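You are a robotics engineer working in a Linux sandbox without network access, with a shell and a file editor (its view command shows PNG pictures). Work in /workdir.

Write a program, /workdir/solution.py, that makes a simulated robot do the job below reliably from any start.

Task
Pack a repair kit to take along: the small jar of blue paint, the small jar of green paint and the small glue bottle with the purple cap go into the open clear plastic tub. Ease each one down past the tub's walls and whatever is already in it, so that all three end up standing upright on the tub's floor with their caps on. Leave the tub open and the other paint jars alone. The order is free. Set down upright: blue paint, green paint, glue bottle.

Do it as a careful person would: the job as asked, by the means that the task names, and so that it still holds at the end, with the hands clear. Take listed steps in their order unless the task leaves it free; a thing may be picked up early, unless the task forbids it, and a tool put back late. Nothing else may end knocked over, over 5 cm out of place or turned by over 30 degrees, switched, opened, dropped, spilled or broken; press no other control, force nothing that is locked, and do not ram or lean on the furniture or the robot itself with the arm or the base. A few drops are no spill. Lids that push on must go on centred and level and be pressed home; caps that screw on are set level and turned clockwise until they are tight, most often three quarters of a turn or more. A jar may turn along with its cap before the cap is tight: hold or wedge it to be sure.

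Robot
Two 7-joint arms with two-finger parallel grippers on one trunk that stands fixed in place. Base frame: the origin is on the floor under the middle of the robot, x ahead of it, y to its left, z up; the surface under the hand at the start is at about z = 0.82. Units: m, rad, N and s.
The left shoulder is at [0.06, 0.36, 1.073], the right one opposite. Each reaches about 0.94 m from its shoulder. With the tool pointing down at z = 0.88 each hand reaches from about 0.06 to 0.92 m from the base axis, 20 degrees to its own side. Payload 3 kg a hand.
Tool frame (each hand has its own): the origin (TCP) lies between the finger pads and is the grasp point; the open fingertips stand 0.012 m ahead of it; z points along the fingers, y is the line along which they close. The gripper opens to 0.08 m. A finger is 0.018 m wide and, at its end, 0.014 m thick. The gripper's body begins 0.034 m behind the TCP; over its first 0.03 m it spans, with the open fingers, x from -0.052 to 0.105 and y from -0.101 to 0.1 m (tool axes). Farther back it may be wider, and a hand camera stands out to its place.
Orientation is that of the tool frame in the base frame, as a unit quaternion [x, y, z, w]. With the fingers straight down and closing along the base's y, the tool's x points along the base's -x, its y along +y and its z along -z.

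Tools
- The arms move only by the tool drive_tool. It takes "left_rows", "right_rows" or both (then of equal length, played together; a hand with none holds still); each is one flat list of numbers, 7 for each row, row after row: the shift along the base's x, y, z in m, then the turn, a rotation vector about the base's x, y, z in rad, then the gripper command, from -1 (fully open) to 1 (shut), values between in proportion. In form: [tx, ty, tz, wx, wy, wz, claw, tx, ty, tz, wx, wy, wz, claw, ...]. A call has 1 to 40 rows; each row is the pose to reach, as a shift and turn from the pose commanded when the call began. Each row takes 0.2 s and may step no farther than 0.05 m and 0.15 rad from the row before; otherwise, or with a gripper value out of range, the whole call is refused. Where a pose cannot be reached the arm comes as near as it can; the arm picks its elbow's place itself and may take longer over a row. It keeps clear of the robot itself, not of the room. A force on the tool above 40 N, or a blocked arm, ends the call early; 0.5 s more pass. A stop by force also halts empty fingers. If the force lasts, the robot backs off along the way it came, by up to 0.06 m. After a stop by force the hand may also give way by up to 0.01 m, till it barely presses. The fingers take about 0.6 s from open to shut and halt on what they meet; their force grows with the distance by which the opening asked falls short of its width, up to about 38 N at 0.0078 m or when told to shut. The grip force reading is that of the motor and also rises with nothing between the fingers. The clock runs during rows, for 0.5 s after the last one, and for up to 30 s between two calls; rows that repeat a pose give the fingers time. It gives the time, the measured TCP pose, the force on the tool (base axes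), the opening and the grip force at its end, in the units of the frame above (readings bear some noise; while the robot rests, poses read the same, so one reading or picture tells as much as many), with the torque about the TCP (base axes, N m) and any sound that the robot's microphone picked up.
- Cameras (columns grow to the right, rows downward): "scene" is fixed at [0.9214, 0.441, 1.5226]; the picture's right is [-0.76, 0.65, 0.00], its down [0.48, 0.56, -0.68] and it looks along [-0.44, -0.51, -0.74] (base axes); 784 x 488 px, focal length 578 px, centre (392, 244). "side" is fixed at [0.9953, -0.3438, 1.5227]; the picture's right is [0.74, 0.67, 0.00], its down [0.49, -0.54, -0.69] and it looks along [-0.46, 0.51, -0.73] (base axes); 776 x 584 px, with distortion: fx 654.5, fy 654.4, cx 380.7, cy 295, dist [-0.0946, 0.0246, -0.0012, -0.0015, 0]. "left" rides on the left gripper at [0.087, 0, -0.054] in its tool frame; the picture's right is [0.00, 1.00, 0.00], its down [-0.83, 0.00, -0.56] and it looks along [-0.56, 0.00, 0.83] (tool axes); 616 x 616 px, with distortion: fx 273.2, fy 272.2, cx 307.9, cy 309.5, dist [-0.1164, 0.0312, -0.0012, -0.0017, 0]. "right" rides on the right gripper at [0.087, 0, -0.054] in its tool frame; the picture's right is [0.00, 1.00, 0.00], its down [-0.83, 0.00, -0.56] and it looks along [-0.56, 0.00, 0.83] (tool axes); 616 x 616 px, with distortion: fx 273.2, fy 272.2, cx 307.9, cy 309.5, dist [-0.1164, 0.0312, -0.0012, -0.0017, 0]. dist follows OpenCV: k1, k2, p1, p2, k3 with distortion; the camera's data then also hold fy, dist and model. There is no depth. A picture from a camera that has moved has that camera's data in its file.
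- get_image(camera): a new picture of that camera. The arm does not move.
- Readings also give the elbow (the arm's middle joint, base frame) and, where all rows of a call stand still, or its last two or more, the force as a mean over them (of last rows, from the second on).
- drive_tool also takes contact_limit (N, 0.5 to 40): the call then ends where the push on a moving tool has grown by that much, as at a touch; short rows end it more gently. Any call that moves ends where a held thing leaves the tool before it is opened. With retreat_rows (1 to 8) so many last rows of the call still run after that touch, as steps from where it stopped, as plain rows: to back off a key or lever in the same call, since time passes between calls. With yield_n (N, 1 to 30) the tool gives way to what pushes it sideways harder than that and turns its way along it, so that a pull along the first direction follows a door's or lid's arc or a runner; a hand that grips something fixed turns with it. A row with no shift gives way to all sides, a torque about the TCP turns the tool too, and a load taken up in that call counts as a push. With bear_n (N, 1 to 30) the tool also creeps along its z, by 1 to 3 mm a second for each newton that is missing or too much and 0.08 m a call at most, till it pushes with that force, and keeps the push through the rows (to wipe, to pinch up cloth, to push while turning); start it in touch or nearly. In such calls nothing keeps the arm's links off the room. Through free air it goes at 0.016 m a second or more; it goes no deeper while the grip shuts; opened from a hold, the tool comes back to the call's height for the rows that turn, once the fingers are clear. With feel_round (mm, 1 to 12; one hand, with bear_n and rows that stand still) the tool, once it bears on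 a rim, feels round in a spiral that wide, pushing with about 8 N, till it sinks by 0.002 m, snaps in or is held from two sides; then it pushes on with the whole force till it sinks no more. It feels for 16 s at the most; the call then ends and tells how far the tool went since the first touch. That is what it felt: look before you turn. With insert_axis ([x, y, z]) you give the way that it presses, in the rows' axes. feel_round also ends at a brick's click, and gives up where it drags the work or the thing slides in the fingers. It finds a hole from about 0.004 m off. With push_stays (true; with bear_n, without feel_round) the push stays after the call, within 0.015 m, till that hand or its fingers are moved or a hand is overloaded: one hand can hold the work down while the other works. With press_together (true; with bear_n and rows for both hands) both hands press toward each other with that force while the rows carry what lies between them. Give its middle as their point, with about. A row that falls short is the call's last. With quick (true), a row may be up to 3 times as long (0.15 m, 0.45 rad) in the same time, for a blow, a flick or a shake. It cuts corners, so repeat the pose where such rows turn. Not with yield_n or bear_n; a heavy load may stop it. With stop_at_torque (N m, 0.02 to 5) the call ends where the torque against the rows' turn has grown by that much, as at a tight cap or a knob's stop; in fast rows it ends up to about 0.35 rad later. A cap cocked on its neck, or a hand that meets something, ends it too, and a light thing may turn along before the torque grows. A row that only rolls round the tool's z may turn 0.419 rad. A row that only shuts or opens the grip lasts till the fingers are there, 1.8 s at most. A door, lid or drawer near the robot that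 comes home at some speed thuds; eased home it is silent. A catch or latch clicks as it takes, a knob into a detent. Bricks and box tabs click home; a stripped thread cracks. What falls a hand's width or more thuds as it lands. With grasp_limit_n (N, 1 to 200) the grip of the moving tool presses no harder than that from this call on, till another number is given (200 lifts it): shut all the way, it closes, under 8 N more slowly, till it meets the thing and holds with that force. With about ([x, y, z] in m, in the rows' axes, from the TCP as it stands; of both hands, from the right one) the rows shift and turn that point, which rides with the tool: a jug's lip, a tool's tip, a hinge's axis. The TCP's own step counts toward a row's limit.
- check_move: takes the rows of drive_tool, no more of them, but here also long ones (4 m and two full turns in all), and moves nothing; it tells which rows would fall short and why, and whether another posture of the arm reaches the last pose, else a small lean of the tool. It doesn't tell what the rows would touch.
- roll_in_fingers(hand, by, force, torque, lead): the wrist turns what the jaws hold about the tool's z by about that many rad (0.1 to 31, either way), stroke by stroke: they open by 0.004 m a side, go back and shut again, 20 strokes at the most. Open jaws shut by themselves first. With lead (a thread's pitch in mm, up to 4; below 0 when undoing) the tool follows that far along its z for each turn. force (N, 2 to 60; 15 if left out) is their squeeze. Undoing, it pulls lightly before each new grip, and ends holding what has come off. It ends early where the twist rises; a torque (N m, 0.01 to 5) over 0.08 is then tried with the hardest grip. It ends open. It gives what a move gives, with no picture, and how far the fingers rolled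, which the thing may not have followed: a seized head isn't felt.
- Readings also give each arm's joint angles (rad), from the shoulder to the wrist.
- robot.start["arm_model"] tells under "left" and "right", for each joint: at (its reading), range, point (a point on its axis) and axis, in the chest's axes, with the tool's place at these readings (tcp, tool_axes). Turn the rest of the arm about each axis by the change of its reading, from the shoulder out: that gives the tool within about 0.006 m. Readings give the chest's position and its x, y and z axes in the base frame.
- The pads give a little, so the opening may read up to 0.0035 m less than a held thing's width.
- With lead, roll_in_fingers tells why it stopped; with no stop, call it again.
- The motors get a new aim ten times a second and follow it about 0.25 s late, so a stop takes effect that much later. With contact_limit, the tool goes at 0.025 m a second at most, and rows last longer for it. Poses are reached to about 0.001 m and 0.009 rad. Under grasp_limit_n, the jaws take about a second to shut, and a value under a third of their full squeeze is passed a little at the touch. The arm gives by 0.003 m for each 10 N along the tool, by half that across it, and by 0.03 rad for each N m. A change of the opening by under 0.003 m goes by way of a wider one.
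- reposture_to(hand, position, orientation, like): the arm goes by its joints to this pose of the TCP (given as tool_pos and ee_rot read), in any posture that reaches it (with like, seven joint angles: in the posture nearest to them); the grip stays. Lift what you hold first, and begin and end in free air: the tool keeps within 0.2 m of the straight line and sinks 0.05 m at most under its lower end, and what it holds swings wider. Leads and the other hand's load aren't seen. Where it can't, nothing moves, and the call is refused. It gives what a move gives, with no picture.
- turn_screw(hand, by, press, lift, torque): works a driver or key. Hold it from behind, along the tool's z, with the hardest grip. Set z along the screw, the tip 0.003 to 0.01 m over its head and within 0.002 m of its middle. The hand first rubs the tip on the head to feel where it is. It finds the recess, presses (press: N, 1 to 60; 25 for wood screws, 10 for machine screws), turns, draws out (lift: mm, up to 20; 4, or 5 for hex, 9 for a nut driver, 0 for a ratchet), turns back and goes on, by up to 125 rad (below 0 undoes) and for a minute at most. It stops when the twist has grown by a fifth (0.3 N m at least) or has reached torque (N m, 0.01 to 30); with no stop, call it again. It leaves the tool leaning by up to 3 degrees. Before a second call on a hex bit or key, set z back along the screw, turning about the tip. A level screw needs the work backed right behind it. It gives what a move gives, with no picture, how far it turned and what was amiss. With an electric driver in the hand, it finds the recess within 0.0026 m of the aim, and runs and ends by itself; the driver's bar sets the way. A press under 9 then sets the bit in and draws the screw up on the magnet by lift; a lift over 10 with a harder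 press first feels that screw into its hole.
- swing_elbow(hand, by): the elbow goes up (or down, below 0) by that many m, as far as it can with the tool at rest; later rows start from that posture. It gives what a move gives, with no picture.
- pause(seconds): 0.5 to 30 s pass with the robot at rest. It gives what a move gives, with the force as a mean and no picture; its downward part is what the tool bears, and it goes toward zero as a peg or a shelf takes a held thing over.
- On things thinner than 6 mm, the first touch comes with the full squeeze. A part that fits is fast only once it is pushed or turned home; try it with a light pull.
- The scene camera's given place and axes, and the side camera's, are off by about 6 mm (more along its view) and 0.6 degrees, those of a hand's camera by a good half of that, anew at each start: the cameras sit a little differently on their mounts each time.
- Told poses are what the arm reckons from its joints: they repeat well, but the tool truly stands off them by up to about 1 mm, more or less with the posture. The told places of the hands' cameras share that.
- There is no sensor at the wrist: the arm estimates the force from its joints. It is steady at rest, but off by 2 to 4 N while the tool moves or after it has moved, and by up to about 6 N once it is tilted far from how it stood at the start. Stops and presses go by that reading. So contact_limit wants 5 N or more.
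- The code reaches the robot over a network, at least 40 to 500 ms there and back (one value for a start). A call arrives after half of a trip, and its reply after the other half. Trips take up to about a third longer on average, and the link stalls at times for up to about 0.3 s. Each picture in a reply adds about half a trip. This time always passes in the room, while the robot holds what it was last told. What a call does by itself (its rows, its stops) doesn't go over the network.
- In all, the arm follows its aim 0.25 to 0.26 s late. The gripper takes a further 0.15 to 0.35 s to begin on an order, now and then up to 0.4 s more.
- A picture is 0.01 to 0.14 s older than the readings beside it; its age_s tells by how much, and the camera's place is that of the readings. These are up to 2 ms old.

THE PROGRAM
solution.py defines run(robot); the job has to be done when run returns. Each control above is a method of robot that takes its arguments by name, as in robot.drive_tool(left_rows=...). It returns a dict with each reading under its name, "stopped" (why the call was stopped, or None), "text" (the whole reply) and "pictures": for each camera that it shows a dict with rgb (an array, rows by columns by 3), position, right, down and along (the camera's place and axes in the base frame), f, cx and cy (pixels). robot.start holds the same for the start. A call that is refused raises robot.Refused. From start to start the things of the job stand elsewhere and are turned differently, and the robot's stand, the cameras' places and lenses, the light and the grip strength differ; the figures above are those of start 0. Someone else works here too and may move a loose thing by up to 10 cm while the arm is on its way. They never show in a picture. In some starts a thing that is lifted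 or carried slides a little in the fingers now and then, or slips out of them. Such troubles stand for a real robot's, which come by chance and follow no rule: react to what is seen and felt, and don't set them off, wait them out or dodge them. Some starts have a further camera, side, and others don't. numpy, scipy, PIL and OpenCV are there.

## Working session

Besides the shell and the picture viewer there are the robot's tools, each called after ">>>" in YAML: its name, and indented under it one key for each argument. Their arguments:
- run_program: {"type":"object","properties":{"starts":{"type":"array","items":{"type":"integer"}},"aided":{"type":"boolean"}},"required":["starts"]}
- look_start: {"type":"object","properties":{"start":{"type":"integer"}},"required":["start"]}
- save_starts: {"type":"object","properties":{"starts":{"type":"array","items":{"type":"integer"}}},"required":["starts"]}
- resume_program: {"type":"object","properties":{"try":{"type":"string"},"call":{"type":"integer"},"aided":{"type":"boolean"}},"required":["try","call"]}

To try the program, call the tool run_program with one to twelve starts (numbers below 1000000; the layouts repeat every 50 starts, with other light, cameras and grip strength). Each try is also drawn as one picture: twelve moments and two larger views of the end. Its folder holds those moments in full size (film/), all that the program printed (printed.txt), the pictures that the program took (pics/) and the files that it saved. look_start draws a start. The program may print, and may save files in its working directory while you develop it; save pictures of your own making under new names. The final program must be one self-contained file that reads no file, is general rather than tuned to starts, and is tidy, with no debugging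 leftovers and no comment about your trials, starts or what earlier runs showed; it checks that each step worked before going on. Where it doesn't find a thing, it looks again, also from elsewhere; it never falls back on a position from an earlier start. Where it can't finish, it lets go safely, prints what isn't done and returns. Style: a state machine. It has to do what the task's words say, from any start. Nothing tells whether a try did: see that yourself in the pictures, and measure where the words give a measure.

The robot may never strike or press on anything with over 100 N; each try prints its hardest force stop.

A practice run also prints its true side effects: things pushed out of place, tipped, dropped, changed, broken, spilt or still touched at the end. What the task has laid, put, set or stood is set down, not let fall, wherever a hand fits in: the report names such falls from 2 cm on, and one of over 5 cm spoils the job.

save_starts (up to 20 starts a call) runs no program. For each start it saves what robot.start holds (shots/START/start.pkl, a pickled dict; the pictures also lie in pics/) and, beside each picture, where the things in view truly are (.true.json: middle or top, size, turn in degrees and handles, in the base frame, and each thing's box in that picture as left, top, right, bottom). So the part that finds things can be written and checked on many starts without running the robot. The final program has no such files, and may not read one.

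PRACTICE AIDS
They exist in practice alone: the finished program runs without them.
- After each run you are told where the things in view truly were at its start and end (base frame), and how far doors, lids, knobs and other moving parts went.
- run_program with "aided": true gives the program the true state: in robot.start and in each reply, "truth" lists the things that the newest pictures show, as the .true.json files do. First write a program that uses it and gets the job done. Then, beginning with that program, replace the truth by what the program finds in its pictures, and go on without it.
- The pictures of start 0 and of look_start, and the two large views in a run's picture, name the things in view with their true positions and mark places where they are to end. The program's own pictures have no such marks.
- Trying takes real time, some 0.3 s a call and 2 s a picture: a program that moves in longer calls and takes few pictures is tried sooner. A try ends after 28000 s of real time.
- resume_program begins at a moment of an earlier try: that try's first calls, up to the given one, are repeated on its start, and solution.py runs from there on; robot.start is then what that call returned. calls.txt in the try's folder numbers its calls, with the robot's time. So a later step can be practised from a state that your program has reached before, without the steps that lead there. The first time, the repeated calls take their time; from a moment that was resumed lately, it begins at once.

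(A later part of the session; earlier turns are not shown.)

```bash
cd /workdir && cat -n src/d_plan.py | sed -n 1,270p
```

```text
     1	
     2	
     3	# ---------------------------------------------------------------- hand geometry and planning
     4	
     5	PAD_AHEAD = 0.0035
     6	PAD_HALF = 0.0085
     7	UPPER_ARM, FOREARM, FOREARM_CRANK = 0.3266, 0.3928, 0.212
     8	WRIST_REACH = 0.707
     9	CLUTTER_HEIGHT = 0.02
    10	DETOUR_COST = 15.0
    11	ELBOW_ROOM = 0.12               # that a hand needs round the tub to tip it
    12	YAWS = np.radians(np.arange(0, 360, 10))
    13	LEANS = np.radians([0, 10, -10, 18, -18, 25, -25, 33, -33])
    14	STEEP_LEANS = np.radians([-50, -45, -40, -30, -15, 0, 10, 20, 27, 33, 40])
    15	SLOTS = [(-0.042, 0.0), (0.0, 0.0), (0.042, 0.0)]
    16	SPARE_SLOTS = [(along, across) for along in np.linspace(-0.048, 0.048, 9) for across in (-0.004, 0.004)]
    17	
    18	
    19	@dataclass(frozen=True, eq=False)
    20	class Pose:
    21	    """The TCP's place, the hand's turn about the vertical, and its lean about the closing line (camera side down)."""
    22	    position: np.ndarray
    23	    yaw: float
    24	    lean: float
    25	
    26	    @property
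    27	    def axes(self):
    28	        return tool_axes(self.yaw, self.lean)
    29	
    30	    def moved(self, shift):
    31	        return replace(self, position=self.position + shift)
    32	
    33	    def at_height(self, z):
    34	        return self.moved((z - self.position[2]) * UP)
    35	
    36	
    37	def tool_axes(yaw, lean):
    38	    """Columns: the tool's x, y and z in the base frame. Takes arrays too."""
    39	    yaw, lean = np.broadcast_arrays(yaw, lean)
    40	    ahead = np.stack([np.cos(yaw), np.sin(yaw), 0 * yaw], axis=-1)
    41	    c, s = np.cos(lean)[..., None], np.sin(lean)[..., None]
    42	    return np.stack([-c * ahead - s * UP, np.cross(UP, ahead), s * ahead - c * UP], axis=-1)
    43	
    44	
    45	def finger_points(gap):
    46	    """Points on the outside of the fingers, in the tool frame."""
    47	    points = [(x, side * (gap / 2 + thick), 0.012) for x in (-0.009, 0, 0.009) for thick in (0, 0.007) for side in (-1, 1)]
    48	    for z in (0.012, 0.004, -0.005, -0.008, -0.011, -0.014, -0.018, -0.023, -0.03):
    49	        thick = np.interp(-z, [0.005, 0.023], [0.0145, 0.0264])
    50	        points += [(x, side * (gap / 2 + thick), z) for x in (-0.0095, 0, 0.0095) for side in (-1, 1)]
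    51	    return np.array(points)
    52	
    53	
    54	def extruded(section, ys):
    55	    """Points in the tool frame, close together along a line through the given x and z, at each of the given y."""
    56	    line = [point for a, b in itertools.pairwise(np.array(section))
    57	            for point in np.linspace(a, b, int(np.linalg.norm(b - a) / 0.008) + 1, endpoint=False)]
    58	    return np.array([(x, y, z) for x, z in (*line, section[-1]) for y in ys])
    59	
    60	
    61	# The gripper's body, the box on one side of it, the camera on the other, and the two sides of the wrist.
    62	PALM_POINTS = np.concatenate([
    63	    extruded([(0.033, -0.09), (0.025, -0.045), (0.019, -0.034), (-0.019, -0.034), (-0.025, -0.045), (-0.033, -0.09)],
    64	             np.linspace(-0.102, 0.102, 15)),
    65	    extruded([(-0.035, -0.045), (-0.053, -0.045), (-0.055, -0.09)], (-0.017, 0.0, 0.017)),
    66	    extruded([(0.07, -0.056), (0.09, -0.047), (0.106, -0.062), (0.1, -0.08)], (-0.017, 0.0, 0.017)),
    67	    *(extruded([(x, -0.105), (x, -0.165)], (-0.015, 0.015)) for x in (-0.048, 0.048))])
    68	
    69	
    70	def in_base(points, tcp, axes):
    71	    return tcp[..., None, :] + points @ np.swapaxes(axes, -1, -2)
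    72	
    73	
    74	def room_beside(points, thing):
    75	    """How far each point is from the thing, when it comes down from above."""
    76	    shape = thing.shape
    77	    if thing.upright:
    78	        offset = points - thing.foot
    79	        level = np.linalg.norm(offset[..., :2], axis=-1)
    80	        return np.minimum(corner_distance(level - shape.radius, offset[..., 2] - shape.shoulder),
    81	                          corner_distance(level - shape.cap_radius, offset[..., 2] - shape.height))
    82	    offsets = [points - thing.at(height) for height in np.linspace(0.004, shape.height - 0.004, 8)]
    83	    return np.min([np.linalg.norm(np.maximum(offset, [-1, -1, 0]), axis=-1) for offset in offsets], axis=0) - shape.radius
    84	
    85	
    86	@dataclass(frozen=True, eq=False)
    87	class Scene:
    88	    """What is known to stand on the bench."""
    89	    tub: Tub
    90	    things: tuple
    91	    bench: BenchMap
    92	
    93	    def without(self, thing):
    94	        return replace(self, things=tuple(other for other in self.things if other is not thing))
    95	
    96	    def plus(self, thing):
    97	        return replace(self, things=(*self.things, thing))
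    98	
    99	    def with_tub_at(self, tub):
   100	        """The scene after the tub has been moved, with all that is in it."""
   101	        tub = replace(tub, yaw=self.tub.yaw + wrapped(2 * (tub.yaw - self.tub.yaw)) / 2)
   102	        turn = Rotation.from_rotvec((tub.yaw - self.tub.yaw) * UP)
   103	        things = [Thing(thing.name, tub.to_base(self.tub.to_local(thing.foot), thing.foot[2]), turn.apply(thing.axis))
   104	                  if self.tub.holds(thing) and tub.offset_from(self.tub) > 0.006 else thing for thing in self.things]
   105	        return replace(self, tub=tub, things=tuple(things))
   106	
   107	    def without_tub(self):
   108	        return Scene(Tub(np.zeros(2), 0.0), tuple(thing for thing in self.things if not self.tub.holds(thing)), self.bench)
   109	
   110	    def named(self, name):
   111	        return next((thing for thing in self.things if thing.name == name), None)
   112	
   113	    @property
   114	    def missing(self):
   115	        return [name for name in KIT if self.named(name) is None]
   116	
   117	    def room_at(self, points, inside=True, outside=True):
   118	        """How far each point is from the tub's walls, the things and the clutter, when it comes down from above.
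   119	
   120	        The space on a side of the walls that isn't allowed counts as wall too.
   121	        """
   122	        z = points[..., 2]
   123	        inward = -self.tub.outside(points, RIM_INNER) - WALL_TAPER * np.maximum(RIM_Z - z, 0) if inside else -1.0
   124	        outward = self.tub.outside(points, RIM_OUTER) if outside else -1.0
   125	        walls = corner_distance(np.maximum(inward, outward), z - RIM_Z)
   126	        clutter = corner_distance(self.bench.look_up(self.bench.clear, points), z - BENCH_Z - CLUTTER_HEIGHT)
   127	        bulk = self.bench.look_up(self.bench.bulk, points) - 0.01
   128	        return np.min([walls, clutter, bulk, *(room_beside(points, thing) for thing in self.things)], axis=0)
   129	
   130	    def room_for(self, thing):
   131	        """The gap that the thing would keep to everything else."""
   132	        ring = thing.shape.radius * direction(np.full(24, np.pi / 2), np.linspace(0, 2 * np.pi, 24, endpoint=False))
   133	        outline = np.concatenate([thing.at(h) + ring for h in np.linspace(0, thing.shape.height, 4)])
   134	        outline[:, 2] = BENCH_Z + 0.02
   135	        if self.tub.holds(thing):
   136	            return min(self.room_at(outline).min(), 0.002 - self.tub.outside(outline, FLAT_FLOOR).max())
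   137	        return min(self.room_at(outline).min(), self.bench.look_up(self.bench.openness, outline).min())
   138	
   139	    def top_along(self, start, end, radius=0.06):
   140	        """The height of the tallest thing near the level line between two points."""
   141	        line = np.linspace(start, end, 30)
   142	        tops = [thing.top for thing in self.things if np.linalg.norm((line - thing.middle)[:, :2], axis=-1).min() < radius]
   143	        if self.tub.outside(line, RIM_OUTER).min() < radius:
   144	            tops.append(RIM_Z)
   145	        return max([BENCH_Z + CLUTTER_HEIGHT, *tops])
   146	
   147	
   148	class Reach:
   149	    """What one arm can reach, from its shoulder's place and its links' lengths."""
   150	
   151	    def __init__(self, hand, start):
   152	        chest = np.array(start["chest axes"]).T
   153	        self.shoulder = np.array(start["chest position"]) + chest @ np.array(start["arm_model"][hand]["point"][0])
   154	        self.idle_turn = -SIDE[hand] * np.pi / 4
   155	
   156	    def unwound(self, position, yaw):
   157	        """The yaw, by whole turns brought within the wrist's travel."""
   158	        offset = position - self.shoulder
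   159	        middle = np.arctan2(offset[1], offset[0]) + self.idle_turn
   160	        return middle + wrapped(yaw - middle)
   161	
   162	    def wrist(self, position, axes):
   163	        """The wrist's middle, and the hand's turn counted from the arm's own direction."""
   164	        flange = position - 0.207 * axes[..., 2]
   165	        x, y = (((flange - self.shoulder) * axes[..., k]).sum(axis=-1, keepdims=True) for k in (0, 1))
   166	        return flange - 0.088 * (x * axes[..., 0] + y * axes[..., 1]) / np.hypot(x, y), np.arctan2(-y, -x)[..., 0]
   167	
   168	    def bend(self, wrist, axes):
   169	        """How far the tool points down from the forearm's line, with the elbow up."""
   170	        offset = wrist - self.shoulder
   171	        distance, level = np.linalg.norm(offset, axis=-1), np.linalg.norm(offset[..., :2], axis=-1)
   172	        at_wrist = np.arccos(np.clip((FOREARM ** 2 + distance ** 2 - UPPER_ARM ** 2) / (2 * FOREARM * distance), -1, 1))
   173	        ahead = (offset[..., :2] * axes[..., :2, 2]).sum(axis=-1) / level
   174	        return np.arctan2(-axes[..., 2, 2], ahead) + np.arctan2(offset[..., 2], level) - at_wrist - FOREARM_CRANK
   175	
   176	    def strain(self, position, axes):
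   177	        """A cost of the pose and of the way up from it: infinite out of reach, and growing near the limits."""
   178	        (low, turn), (high, _) = self.wrist(position, axes), self.wrist(position + 0.1 * UP, axes)
   179	        stretch = np.maximum(*(np.linalg.norm(wrist - self.shoulder, axis=-1) for wrist in (low, high)))
   180	        twist, bend = wrapped(turn - self.idle_turn), self.bend(low, axes)
   181	        cost = ((np.maximum(stretch - 0.68, 0) / 0.02) ** 2 + 0.25 * (twist + self.idle_turn) ** 2
   182	                + (np.minimum(bend, 0) / 0.15) ** 2)
   183	        possible = (stretch < WRIST_REACH) & (np.abs(twist) < np.radians(138)) & (bend > -0.45)
   184	        return np.where(possible & (low[..., 2] > BENCH_Z + 0.12), cost, np.inf)
   185	
   186	
   187	def wrapped(angle):
   188	    return (angle + np.pi) % (2 * np.pi) - np.pi
   189	
   190	
   191	def tightness(room, least, ample):
   192	    return np.where(room < least, np.inf, 4 * (np.maximum(ample - room, 0) / (ample - least)) ** 2)
   193	
   194	
   195	def crowding(scene, thing, tcp, axes, gap):
   196	    """A cost of hand poses about the thing for the room that they leave; infinite where the hand doesn't fit."""
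   197	    fingers, palm = in_base(finger_points(gap), tcp, axes), in_base(PALM_POINTS, tcp, axes)
   198	    inside = scene.tub.holds(thing)
   199	    room = np.minimum(scene.room_at(fingers, inside, not inside).min(axis=-1), scene.room_at(palm, inside=False).min(axis=-1))
   200	    fits = ((fingers[..., 2].min(axis=-1) > (FLOOR_Z if inside else BENCH_Z) + 0.002)
   201	            & (palm[..., 2].min(axis=-1) > BENCH_Z + 0.006) & (room_beside(palm, thing).min(axis=-1) > 0.002))
   202	    return np.where(fits, tightness(room, 0.002, 0.007 if inside else 0.015), np.inf)
   203	
   204	
   205	@dataclass(frozen=True, eq=False)
   206	class Grasp:
   207	    """One way to hold a thing."""
   208	    cost: float
   209	    hand: str
   210	    pose: Pose
   211	    height: float       # of the pads' middle along the thing
   212	    width: float        # of the thing between the pads
   213	    opening: float      # of the fingers on their way round it
   214	    foot: np.ndarray    # of the thing, in the tool frame
   215	    axis: np.ndarray    # of the thing, in the tool frame
   216	
   217	    def resembles(self, other):
   218	        return (self.hand == other.hand and np.linalg.norm(self.pose.position - other.pose.position) < 0.005
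   219	                and np.abs(self.pose.axes - other.pose.axes).max() < 0.1)
   220	
   221	    def turns_for(self, goal, free_yaws):
   222	        """The hand's yaws and leans that give the thing the goal's direction."""
   223	        x, y, z = self.axis
   224	        if abs(y) > 0.5:
   225	            return [] if goal.upright else [(np.array([goal.heading - y * np.pi / 2]), lean) for lean in LEANS[:3]]
   226	        upright_lean = np.arctan2(-x, -z)
   227	        if goal.upright:
   228	            return [(free_yaws, upright_lean)]
   229	        backward = upright_lean < 0
   230	        return [(np.array([goal.heading + np.pi * backward]), upright_lean + goal.tilt * (1 if backward else -1))]
   231	
   232	
   233	def holds_on(thing):
   234	    """Where the pads can go: height along the thing, its width there, rise over its axis, cost and the hand's yaws."""
   235	    shape = thing.shape
   236	    cap, body = (shape.grip_at, 2 * shape.cap_radius), (0.022, 2 * shape.radius)
   237	    if thing.upright:
   238	        return [(*cap, 0.0, 0.0, None)]
   239	    if thing.axis[2] < -0.99:
   240	        return [(height, 2 * shape.radius, 0.0, 0.0, None) for height in (0.008, 0.016)]
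   241	    holds = [(*cap, 0.002, 0.0, 0), (*cap, 0.006, 3.0, 0), (*body, 0.002, 2.0, 0), (*body, 0.006, 4.0, 0)]
   242	    holds += [(height, 2 * shape.radius, 0.026 - shape.radius, 9.0, 0) for height in (0.012, shape.shoulder - 0.01)]
   243	    if shape is JAR and thing.tilt > 1.4:
   244	        holds += [(shape.height / 2, shape.height, rise, 5.0 + 300 * rise, np.pi / 2) for rise in (0.003, 0.01, 0.014)]
   245	    return [(*hold, np.array([thing.heading + turn + flip])) for *hold, turn in holds for flip in (0, np.pi)]
   246	
   247	
   248	def grasp_options(reaches, scene, thing):
   249	    """The ways in which a hand can take the thing; `scene` holds everything else."""
   250	    leans, options = LEANS if thing.upright else STEEP_LEANS, []
   251	    for (height, width, rise, penalty, yaws), spare in itertools.product(holds_on(thing), (0.02, 0.006)):
   252	        yaws = YAWS + scene.tub.yaw if yaws is None else yaws
   253	        axes = tool_axes(yaws[None, :], leans[:, None])
   254	        tcp = thing.at(height) + rise * UP - PAD_AHEAD * axes[..., 2]
   255	        room_cost = crowding(scene, thing, tcp, axes, width + spare) + penalty + (1.5 if spare < 0.01 else 0.0)
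   256	        for hand, reach in reaches.items():
   257	            cost = room_cost + reach.strain(tcp, axes)
   258	            options += [Grasp(cost[i, j], hand, Pose(tcp[i, j], yaws[j], leans[i]), height, width, width + spare,
   259	                              (thing.foot - tcp[i, j]) @ axes[i, j], thing.axis @ axes[i, j])
   260	                        for i, j in enumerate(cost.argmin(axis=1)) if np.isfinite(cost[i, j])]
   261	    best = {}
   262	    for grasp in sorted(options, key=lambda option: option.cost):
   263	        best.setdefault((grasp.hand, grasp.pose.lean, grasp.height, *np.round(grasp.axis, 1)), grasp)
   264	    return list(best.values())
   265	
   266	
   267	def later_grasps(shape):
   268	    """The holds that a thing will allow once it has been stood up within reach."""
   269	    return [Grasp(DETOUR_COST, hand, Pose(np.zeros(3), 0.0, lean), shape.grip_at, 2 * shape.cap_radius, 0.0,
   270	                  PAD_AHEAD * UP - shape.grip_at * UP @ tool_axes(0.0, lean), UP @ tool_axes(0.0, lean))
```

```bash
cd /workdir && cat -n src/d_plan.py | sed -n 270,514p; cat -n src/e_body.py
```

```text
   270	                  PAD_AHEAD * UP - shape.grip_at * UP @ tool_axes(0.0, lean), UP @ tool_axes(0.0, lean))
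   271	            for hand in HANDS for lean in LEANS]
   272	
   273	
   274	@dataclass(frozen=True, eq=False)
   275	class Transfer:
   276	    """One pick and one place by one hand."""
   277	    cost: float
   278	    thing: Thing
   279	    grasp: Grasp
   280	    goal: Thing
   281	    place: Pose
   282	
   283	    @property
   284	    def release_gap(self):
   285	        return self.grasp.width + 0.005
   286	
   287	    @property
   288	    def slack(self):
   289	        """How far the thing can slide down in the fingers and still be held."""
   290	        return self.thing.shape.height - self.grasp.height + PAD_HALF
   291	
   292	
   293	def transfers(reaches, scene, thing, grasps, goal):
   294	    """For each grasp that allows it, the best way to set the thing down at the goal."""
   295	    if scene.room_for(goal) < (0.003 if scene.tub.holds(goal) else 0.015):
   296	        return []
   297	    found = []
   298	    for grasp in grasps:
   299	        for yaws, lean in grasp.turns_for(goal, YAWS + scene.tub.yaw):
   300	            if abs(lean) > np.radians(66) or (scene.tub.holds(goal) and not thing.upright):
   301	                continue
   302	            axes = tool_axes(yaws, lean)
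   303	            tcp = goal.foot - axes @ grasp.foot
   304	            cost = reaches[grasp.hand].strain(tcp, axes)
   305	            if np.isfinite(cost).any():
   306	                cost = cost + crowding(scene, goal, tcp, axes, grasp.width + 0.005)
   307	                cost, k = cost + grasp.cost + 5 * (lean ** 2 + grasp.pose.lean ** 2), cost.argmin()
   308	                if np.isfinite(cost[k]):
   309	                    found.append(Transfer(cost[k], thing, grasp, goal, Pose(tcp[k], yaws[k], lean)))
   310	    return found
   311	
   312	
   313	def cheapest(options):
   314	    return min((option.cost for option in options), default=np.inf)
   315	
   316	
   317	def packing_transfers(reaches, scene, todo):
   318	    """Ways to set the first thing into the tub, each with the cost of packing the rest after it added."""
   319	    grasps = [grasp_options(reaches, scene.without(thing), thing) if thing.upright else [] for thing in todo]
   320	    grasps[1:] = [own + later_grasps(thing.shape) for own, thing in zip(grasps[1:], todo[1:])]
   321	
   322	    def ways(scene, k, slots, left_out):
   323	        rest, found = scene.without(todo[k]), []
   324	        for slot in slots:
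   325	            goal = Thing(todo[k].name, scene.tub.to_base(slot, FLOOR_Z), UP)
   326	            options = transfers(reaches, rest, todo[k], grasps[k], goal)
   327	            if options and k + 1 < len(todo):
   328	                later = min(cheapest(ways(rest.plus(goal), k + 1, slots, left_out)), left_out)
   329	                options = [replace(option, cost=option.cost + later) for option in options]
   330	            found += [option for option in options if np.isfinite(option.cost)]
   331	        return found
   332	
   333	    return (ways(scene, 0, SLOTS, np.inf) or (len(todo) < 3 and ways(scene, 0, SPARE_SLOTS, np.inf))
   334	            or ways(scene, 0, SLOTS, 100.0))
   335	
   336	
   337	def free_spots(scene, near, count, from_tub=0.0):
   338	    """Bare places on the bench, apart from each other: open ones near the given point and near the robot first."""
   339	    cells = scene.bench.grid[::2, ::2].reshape(-1, 3)
   340	    cells = cells[scene.tub.outside(cells, RIM_OUTER) > from_tub]
   341	    room = np.min([scene.bench.look_up(scene.bench.openness, cells), scene.room_at(cells + 0.02 * UP),
   342	                   cells[:, 0] - scene.bench.front - 0.03], axis=0)
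   343	    cost = (np.linalg.norm((cells - near)[:, :2], axis=-1) + 0.5 * np.abs(cells[:, 1])
   344	            + 3 * np.maximum(cells[:, 0] - 0.74, 0) + 5 * np.maximum(0.07 - room, 0))
   345	    spots = []
   346	    for k in np.argsort(cost):
   347	        if len(spots) < count and room[k] > 0.04 and all(np.linalg.norm(cells[k] - spot) > 0.04 for spot in spots):
   348	            spots.append(cells[k])
   349	    return spots
   350	
   351	
   352	def standing_transfers(reaches, scene, thing, grasps, from_tub=0.0):
   353	    """Ways to stand the thing on the bench where a hand can take it on from; `scene` holds everything else."""
   354	    found = []
   355	    relay = thing.upright and not scene.tub.holds(thing) and not from_tub
   356	    for spot in free_spots(scene, (thing.middle + scene.tub.middle) / 2 if relay else thing.middle, 10, from_tub):
   357	        goal = Thing(thing.name, spot, UP)
   358	        options = transfers(reaches, scene, thing, grasps, goal)
   359	        if options:
   360	            onward = cheapest(packing_transfers(reaches, scene.plus(goal), [goal]))
   361	            onward = 10 * np.linalg.norm(spot - thing.foot) + (onward if relay else min(onward, 2 * DETOUR_COST))
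   362	            found += [replace(option, cost=option.cost + onward) for option in options if np.isfinite(onward)]
   363	    return found
   364	
   365	
   366	def laying_transfers(reaches, scene, thing, grasps):
   367	    """Ways to lay the thing on the bench so that it can be stood up from there; `scene` holds everything else."""
   368	    found = []
   369	    for spot, heading in itertools.product(free_spots(scene, thing.middle, 6), np.radians([90, 120, 240, 270])):
   370	        axis = direction(np.pi / 2, heading)
   371	        goal = Thing(thing.name, spot + thing.shape.radius * UP - thing.shape.height / 2 * axis, axis)
   372	        options = transfers(reaches, scene, thing, grasps, goal)
   373	        if options and np.linalg.norm(goal.foot - thing.foot) + np.linalg.norm(goal.at(0.06) - thing.at(0.06)) > 0.03:
   374	            stood = Thing(thing.name, spot, UP)
   375	            onward = cheapest(transfers(reaches, scene, goal, grasp_options(reaches, scene, goal), stood))
   376	            onward += 10 * np.linalg.norm(spot - thing.foot)
   377	            found += [replace(option, cost=option.cost + onward) for option in options if np.isfinite(onward)]
   378	    return found
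   379	
   380	
   381	def ranked(options, count=6):
   382	    return sorted(options, key=lambda option: option.cost)[:count]
   383	
   384	
   385	def next_transfers(reaches, scene, todo, later):
   386	    """What can be done next toward packing the things to do, with room left for the later ones; the best first."""
   387	    for thing in todo:
   388	        rest = scene.without(thing)
   389	        if thing.upright and thing.name in KIT:
   390	            others = [other for other in (*todo, *later) if other is not thing and other.name in KIT]
   391	            yield from ranked(packing_transfers(reaches, scene, [thing, *others]))
   392	        grasps = grasp_options(reaches, rest, thing)
   393	        yield from ranked(standing_transfers(reaches, rest, thing, grasps))
   394	        if not thing.upright:
   395	            yield from ranked(laying_transfers(reaches, rest, thing, grasps))
   396	
   397	
   398	def room_making_transfers(reaches, scene, things):
   399	    """Ways to take one of the things that stand in or near the tub well away from it."""
   400	    for thing in things:
   401	        if thing.upright and scene.tub.outside(thing.middle, RIM_OUTER) < ELBOW_ROOM:
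   402	            rest = scene.without(thing)
   403	            yield from ranked(standing_transfers(reaches, rest, thing, grasp_options(reaches, rest, thing), ELBOW_ROOM + 0.01))
   404	
   405	
   406	def viewpoint(reach, target, distance, yaw, lean):
   407	    """A pose, turned about as given, from which the hand's camera looks nearly straight down on the target."""
   408	    yaws, leans = yaw + YAWS, np.radians([0, 8, 16, 24])
   409	    axes = tool_axes(yaws[None, :], leans[:, None])
   410	    tcp = target - axes @ (np.array([0.087, 0.0, -0.054]) + distance * np.array([-0.276, 0.0, 0.961]))
   411	    cost = reach.strain(tcp, axes) + wrapped(YAWS) ** 2 + 10 * leans[:, None] ** 2 + 3 * (leans[:, None] - lean) ** 2
   412	    i, j = np.unravel_index(cost.argmin(), cost.shape)
   413	    return cost[i, j], Pose(tcp[i, j], yaws[j], leans[i])
   414	
   415	
   416	# ---------------------------------------------------------------- moving the tub, to get at what has fallen
   417	
   418	TUB_OPENING = 0.02
   419	# Grips on a long wall: the place along it, and the hand's turn from the tub's own and its lean.
   420	SLIDING_HOLDS = list(itertools.product((0.0, -0.037, 0.037), (0.0, np.pi), (0.0, 0.4, -0.4)))
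   421	TIPPING_HOLDS = [(along, np.pi * (along * lean > 0), lean) for along in (-0.037, 0.037) for lean in (-0.84, 0.84)]
   422	# The tub's tip in degrees, how far its lip is drawn back, and its height over the bench.
   423	TIPPING_STAGES = ((72, 0.0, 0.006), (88, 0.0, 0.006), (100, 0.0, 0.006), (112, 0.0, 0.006), (112, 0.04, 0.008),
   424	                  (112, 0.04, 0.05))
   425	
   426	
   427	@dataclass(frozen=True, eq=False)
   428	class TubMove:
   429	    """How one hand takes the tub by its wall, brings it through some poses and sets it down."""
   430	    cost: float
   431	    hand: str
   432	    pick: Pose
   433	    route: tuple
   434	    place: Pose
   435	
   436	
   437	def tub_shell(tub):
   438	    """Points round the tub's rim and round its foot."""
   439	    rim, foot = (rim_outline(outline, [np.r_[tub.centre, tub.yaw]])[0] for outline in (RIM_OUTER, RIM_INNER))
   440	    return np.r_[rim, foot + (BENCH_Z - RIM_Z) * UP]
   441	
   442	
   443	def plain_tub_moves(reaches, scene, goal, holds):
   444	    """The ways to bring the tub to the goal just clear of the bench, whatever is in its way."""
   445	    scenes, hand_points = (scene, scene.with_tub_at(goal)), np.r_[finger_points(TUB_OPENING), PALM_POINTS]
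   446	    for (along, turn, lean), side in itertools.product(holds, (-1, 1)):
   447	        ends = [Pose(at.tub.to_base([along, 0.041 * side], RIM_Z - 0.004), at.tub.yaw + turn, lean) for at in scenes]
   448	        room = min(at.room_at(in_base(hand_points, pose.position, pose.axes)).min() for at, pose in zip(scenes, ends))
   449	        for hand, reach in reaches.items():
   450	            cost = max(reach.strain(pose.position, pose.axes) for pose in ends) + tightness(room, 0.002, 0.004)
   451	            if np.isfinite(cost):
   452	                route = tuple(pose.moved(0.005 * UP) for pose in ends)
   453	                yield TubMove(cost + lean ** 2 + 30 * abs(along), hand, ends[0], route, ends[1])
   454	
   455	
   456	def slidings(reaches, scene, goal):
   457	    """Ways to slide the tub to the goal without coming too near to anything, the best first."""
   458	    rest, start, end = scene.without_tub(), tub_shell(scene.tub), tub_shell(scene.with_tub_at(goal).tub)
   459	    room = rest.room_at(np.linspace(start, end, 8)).min(axis=-1)
   460	    if room.min() < min(room[0], 0.005) - 0.002 or goal.centre[0] < min(scene.bench.front + 0.05, scene.tub.centre[0]) - 0.03:
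   461	        return []
   462	    return ranked(plain_tub_moves(reaches, scene, goal, SLIDING_HOLDS))
   463	
   464	
   465	def clearings(reaches, scene, things):
   466	    """Ways to slide the tub away from a thing beside it that no hand can take, the best first."""
   467	    near = [thing for thing in things if scene.tub.outside(thing.middle, RIM_OUTER) < 0.15]
   468	    found = []
   469	    for thing, distance, heading in itertools.product(near, (0.035, 0.08), np.radians(np.arange(0, 360, 30))):
   470	        goal = Tub(scene.tub.centre + distance * direction(np.pi / 2, heading)[:2], scene.tub.yaw)
   471	        moves = slidings(reaches, scene, goal)
   472	        if moves and goal.outside(thing.middle, RIM_OUTER) > scene.tub.outside(thing.middle, RIM_OUTER):
   473	            onward = 100 * distance + cheapest(grasp_options(reaches, scene.without(thing).with_tub_at(goal), thing))
   474	            found += [replace(move, cost=move.cost + onward) for move in moves[:2] if np.isfinite(onward)]
   475	    return ranked(found)
   476	
   477	
   478	def run_outs(scene, reach, count):
   479	    """Places within reach for the tub's lip, with headings, beyond which the bench is free."""
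   480	    lips, found = scene.bench.grid[::6, ::6].reshape(-1, 3), []
   481	    distance = np.linalg.norm(lips[:, :2] - scene.tub.centre, axis=-1)
   482	    effort = 3 * distance + tightness(0.86 - np.linalg.norm((lips - reach.shoulder)[:, :2], axis=-1), 0.0, 0.15)
   483	    for heading in np.radians(np.arange(80, 281, 20)):
   484	        lane = lips[:, None] + np.linspace(0.02, 0.12, 5)[:, None] * direction(np.pi / 2, heading)
   485	        room = np.min([scene.room_at(lane + 0.01 * UP), scene.bench.look_up(scene.bench.openness, lane) + 0.03,
   486	                       lane[..., 0] - scene.bench.front - 0.02, 0.84 - lane[..., 0], 0.5 - np.abs(lane[..., 1])], axis=(0, 2))
   487	        cost = effort + tightness(room, 0.03, 0.1)
   488	        found += [(cost[k], lips[k], heading) for k in np.argsort(cost)[:count] if np.isfinite(cost[k])]
   489	    return found
   490	
   491	
   492	def tippings(reaches, scene, goal):
   493	    """Ways to let the tub's contents slide onto the bench and to set it down at the goal, the best first."""
   494	    tub, rest, found = scene.tub, scene.without_tub(), []
   495	    lanes = {hand: run_outs(scene.with_tub_at(goal), reach, 12) for hand, reach in reaches.items()}
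   496	    for move in plain_tub_moves(reaches, scene, goal, TIPPING_HOLDS):
   497	        pick, place = move.pick, move.place
   498	        lip = tub.to_base([-np.sign(tub.to_local(pick.position)[0]) * RIM_OUTER[0], 0.0], RIM_Z)
   499	        shell, lip = ((points - pick.position) @ pick.axes for points in (tub_shell(tub), lip))
   500	        for cost, spot, heading in lanes[move.hand]:
   501	            lift = max(rest.top_along(end.middle, spot, 0.14) for end in (tub, goal)) + 0.018 - BENCH_Z
   502	            route = [pick.moved(lift * UP)]
   503	            for tip, back, height in ((55, 0.0, lift), *TIPPING_STAGES, (55, 0.0, max(lift, 0.07))):
   504	                pose = Pose(spot, heading + np.pi * (pick.lean < 0), pick.lean - np.sign(pick.lean) * np.radians(tip))
   505	                pose = pose.moved(-pose.axes @ lip - back * direction(np.pi / 2, heading))
   506	                pose = pose.at_height(BENCH_Z + height - (shell @ pose.axes.T)[:, 2].min())
   507	                points = in_base(np.r_[PALM_POINTS, shell], pose.position, pose.axes)
   508	                room = min(rest.room_at(points).min(), points[:len(PALM_POINTS), 2].min() - BENCH_Z - 0.03)
   509	                cost = cost + (reaches[move.hand].strain(pose.position, pose.axes) + tightness(room, 0.005, 0.03)) / 4
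   510	                route.append(pose)
   511	            if np.isfinite(cost):
   512	                cost += move.cost + 30 * lift + 5 * max(pose.lean ** 2 for pose in route)
   513	                found.append(replace(move, cost=cost, route=(*route, place.moved(max(lift, 0.07) * UP))))
   514	    return ranked(found, 10)
     1	
     2	
     3	# ---------------------------------------------------------------- motion
     4	
     5	OPEN = 0.08
     6	SHUT = 0.0
     7	TRAVEL_Z = BENCH_Z + 0.16
     8	
     9	
    10	class Body:
    11	    """The two arms: straight moves between poses, the grippers, the hand cameras and the latest readings."""
    12	
    13	    def __init__(self, robot):
    14	        self.robot = robot
    15	        self.reading = robot.start
    16	        self.reach = {hand: Reach(hand, robot.start) for hand in HANDS}
    17	        self.asked_gap = {hand: OPEN for hand in HANDS}
    18	        self.mount = {hand: np.zeros(6) for hand in HANDS}
    19	
    20	    def axes(self, hand):
    21	        return Rotation.from_quat(self.reading[hand + "_ee_rot"]).as_matrix()
    22	
    23	    def pose(self, hand):
    24	        axes = self.axes(hand)
    25	        yaw = np.arctan2(-axes[0, 1], axes[1, 1])
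    26	        lean = np.arctan2(axes[0, 2] * np.cos(yaw) + axes[1, 2] * np.sin(yaw), -axes[2, 2])
    27	        return Pose(np.array(self.reading[hand + "_tool_pos"]), yaw, lean)
    28	
    29	    def gap(self, hand):
    30	        return self.reading[hand + "_finger_gap"]
    31	
    32	    def look(self, hand):
    33	        picture = self.robot.get_image(camera=hand)["pictures"][hand]
    34	        return View(picture, self.mount[hand], hand_mask(picture["rgb"].shape, self.gap(hand)))
    35	
    36	    def misturn(self, hand, pose):
    37	        """The rotation vector by which the hand is turned away from the pose."""
    38	        return Rotation.from_matrix(self.axes(hand) @ pose.axes.T).as_rotvec()
    39	
    40	    def corners(self, hand, poses):
    41	        """Place, yaw, lean and the further turn (none, but at the outset) of the present pose and of the given ones."""
    42	        here = self.pose(hand)
    43	        return [np.r_[pose.position, self.reach[hand].unwound(pose.position, pose.yaw), pose.lean,
    44	                      self.misturn(hand, here) * (pose is here)] for pose in (here, *poses)]
    45	
    46	    def path(self, hand, poses, speed):
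    47	        """The state for each row of a move through the poses; each leg starts and ends softly."""
    48	        corners, states = self.corners(hand, poses), []
    49	        for start, end in itertools.pairwise(corners):
    50	            shift, turn = np.linalg.norm((end - start)[:3]), np.linalg.norm((end - start)[3:])
    51	            rows = max(shift / (0.2 * speed), turn / min(0.13, speed))
    52	            weights = np.r_[0.5, np.ones(int(np.ceil(max(rows - 1, 0)))), 0.5]
    53	            states += [start + (end - start) * part for part in np.cumsum(weights) / weights.sum()]
    54	        return states + corners[-1:]
    55	
    56	    def rows(self, hand, states):
    57	        states = np.array(states)
    58	        turns = Rotation.from_rotvec(states[:, 5:]) * Rotation.from_matrix(tool_axes(*states.T[3:5]) @ self.axes(hand).T)
    59	        claw = np.full(len(states), 1 - 2 * self.asked_gap[hand] / OPEN)
    60	        return np.c_[states[:, :3] - self.pose(hand).position, turns.as_rotvec(), claw].ravel().tolist()
    61	
    62	    def is_at(self, hand, pose):
    63	        return (np.linalg.norm(self.pose(hand).position - pose.position) < 0.004
    64	                and np.linalg.norm(self.misturn(hand, pose)) < 0.08)
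    65	
    66	    def can_follow(self, hand, poses):
    67	        states = [start + (end - start) * part for start, end in itertools.pairwise(self.corners(hand, poses))
    68	                  for part in (1 / 3, 2 / 3, 1.0)]
    69	        try:
    70	            reply = self.robot.check_move(**{hand + "_rows": self.rows(hand, states)})
    71	        except self.robot.Refused:
    72	            return False
    73	        return hand + " hand would fall short" not in reply
    74	
    75	    def move_hands(self, routes, speed=0.2, **options):
    76	        """Drive each hand through its poses; True if nothing stopped the move and all hands got there."""
    77	        paths = {hand: self.path(hand, poses, speed) for hand, poses in routes.items()}
    78	        length = max(map(len, paths.values()))
    79	        paths = {hand: path + path[-1:] * (length - len(path)) for hand, path in paths.items()}
    80	        for part in np.array_split(np.arange(length), -(-length // 22)):
    81	            stretch = slice(max(part[0] - 1, 0), part[-1] + 1)
    82	            rows = {hand + "_rows": self.rows(hand, path[stretch]) for hand, path in paths.items()}
    83	            try:
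    84	                self.reading = self.robot.drive_tool(**rows, **options)
    85	            except self.robot.Refused:
    86	                return False
    87	            if self.reading["stopped"]:
    88	                return False
    89	        return all(self.is_at(hand, poses[-1]) for hand, poses in routes.items())
    90	
    91	    def move(self, hand, *poses, gap=None, speed=0.2, **options):
    92	        if gap is not None:
    93	            self.asked_gap[hand] = gap
    94	        return self.move_hands({hand: poses}, speed, **options)
    95	
    96	    def way_to(self, hand, pose):
    97	        """Poses that bring the hand to the given one over the top of everything on the bench."""
    98	        here = self.pose(hand)
    99	        before = [here.at_height(TRAVEL_Z)] if here.position[2] < TRAVEL_Z - 0.01 else []
   100	        after = [pose.at_height(TRAVEL_Z)] if pose.position[2] < TRAVEL_Z - 0.01 else []
   101	        return [*before, *after, pose]
   102	
   103	    def awkward(self, hand):
   104	        """Whether the elbow has wandered far to one side."""
   105	        return abs(self.reading[hand + "_joint angles"][2]) > 0.55
   106	
   107	    def park(self, *hands):
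   108	        """Take the hands to their rests beside the work, with the elbows up."""
   109	        spots = {hand: Pose(np.array([0.45, 0.48 * SIDE[hand], 1.08]), 0.0, 0.0) for hand in hands}
   110	        routes = {hand: self.way_to(hand, spot) for hand, spot in spots.items()
   111	                  if np.linalg.norm(self.pose(hand).position - spot.position) > 0.02}
   112	        if routes and not self.move_hands(routes):
   113	            return
   114	        for hand in filter(self.awkward, hands):
   115	            with contextlib.suppress(self.robot.Refused):
   116	                self.reading = self.robot.reposture_to(
   117	                    hand=hand, position=self.reading[hand + "_tool_pos"], orientation=self.reading[hand + "_ee_rot"],
   118	                    like=self.robot.start[hand + "_joint angles"])
   119	
   120	    def grip(self, hand, *gaps):
   121	        """Take the fingers through the openings, one a row, with the arm at rest."""
   122	        rows = [float(value) for gap in (*gaps, gaps[-1]) for value in (0, 0, 0, 0, 0, 0, 1 - 2 * gap / OPEN)]
   123	        self.asked_gap[hand] = gaps[-1]
   124	        self.reading = self.robot.drive_tool(**{hand + "_rows": rows})
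   125	        return self.gap(hand)
```

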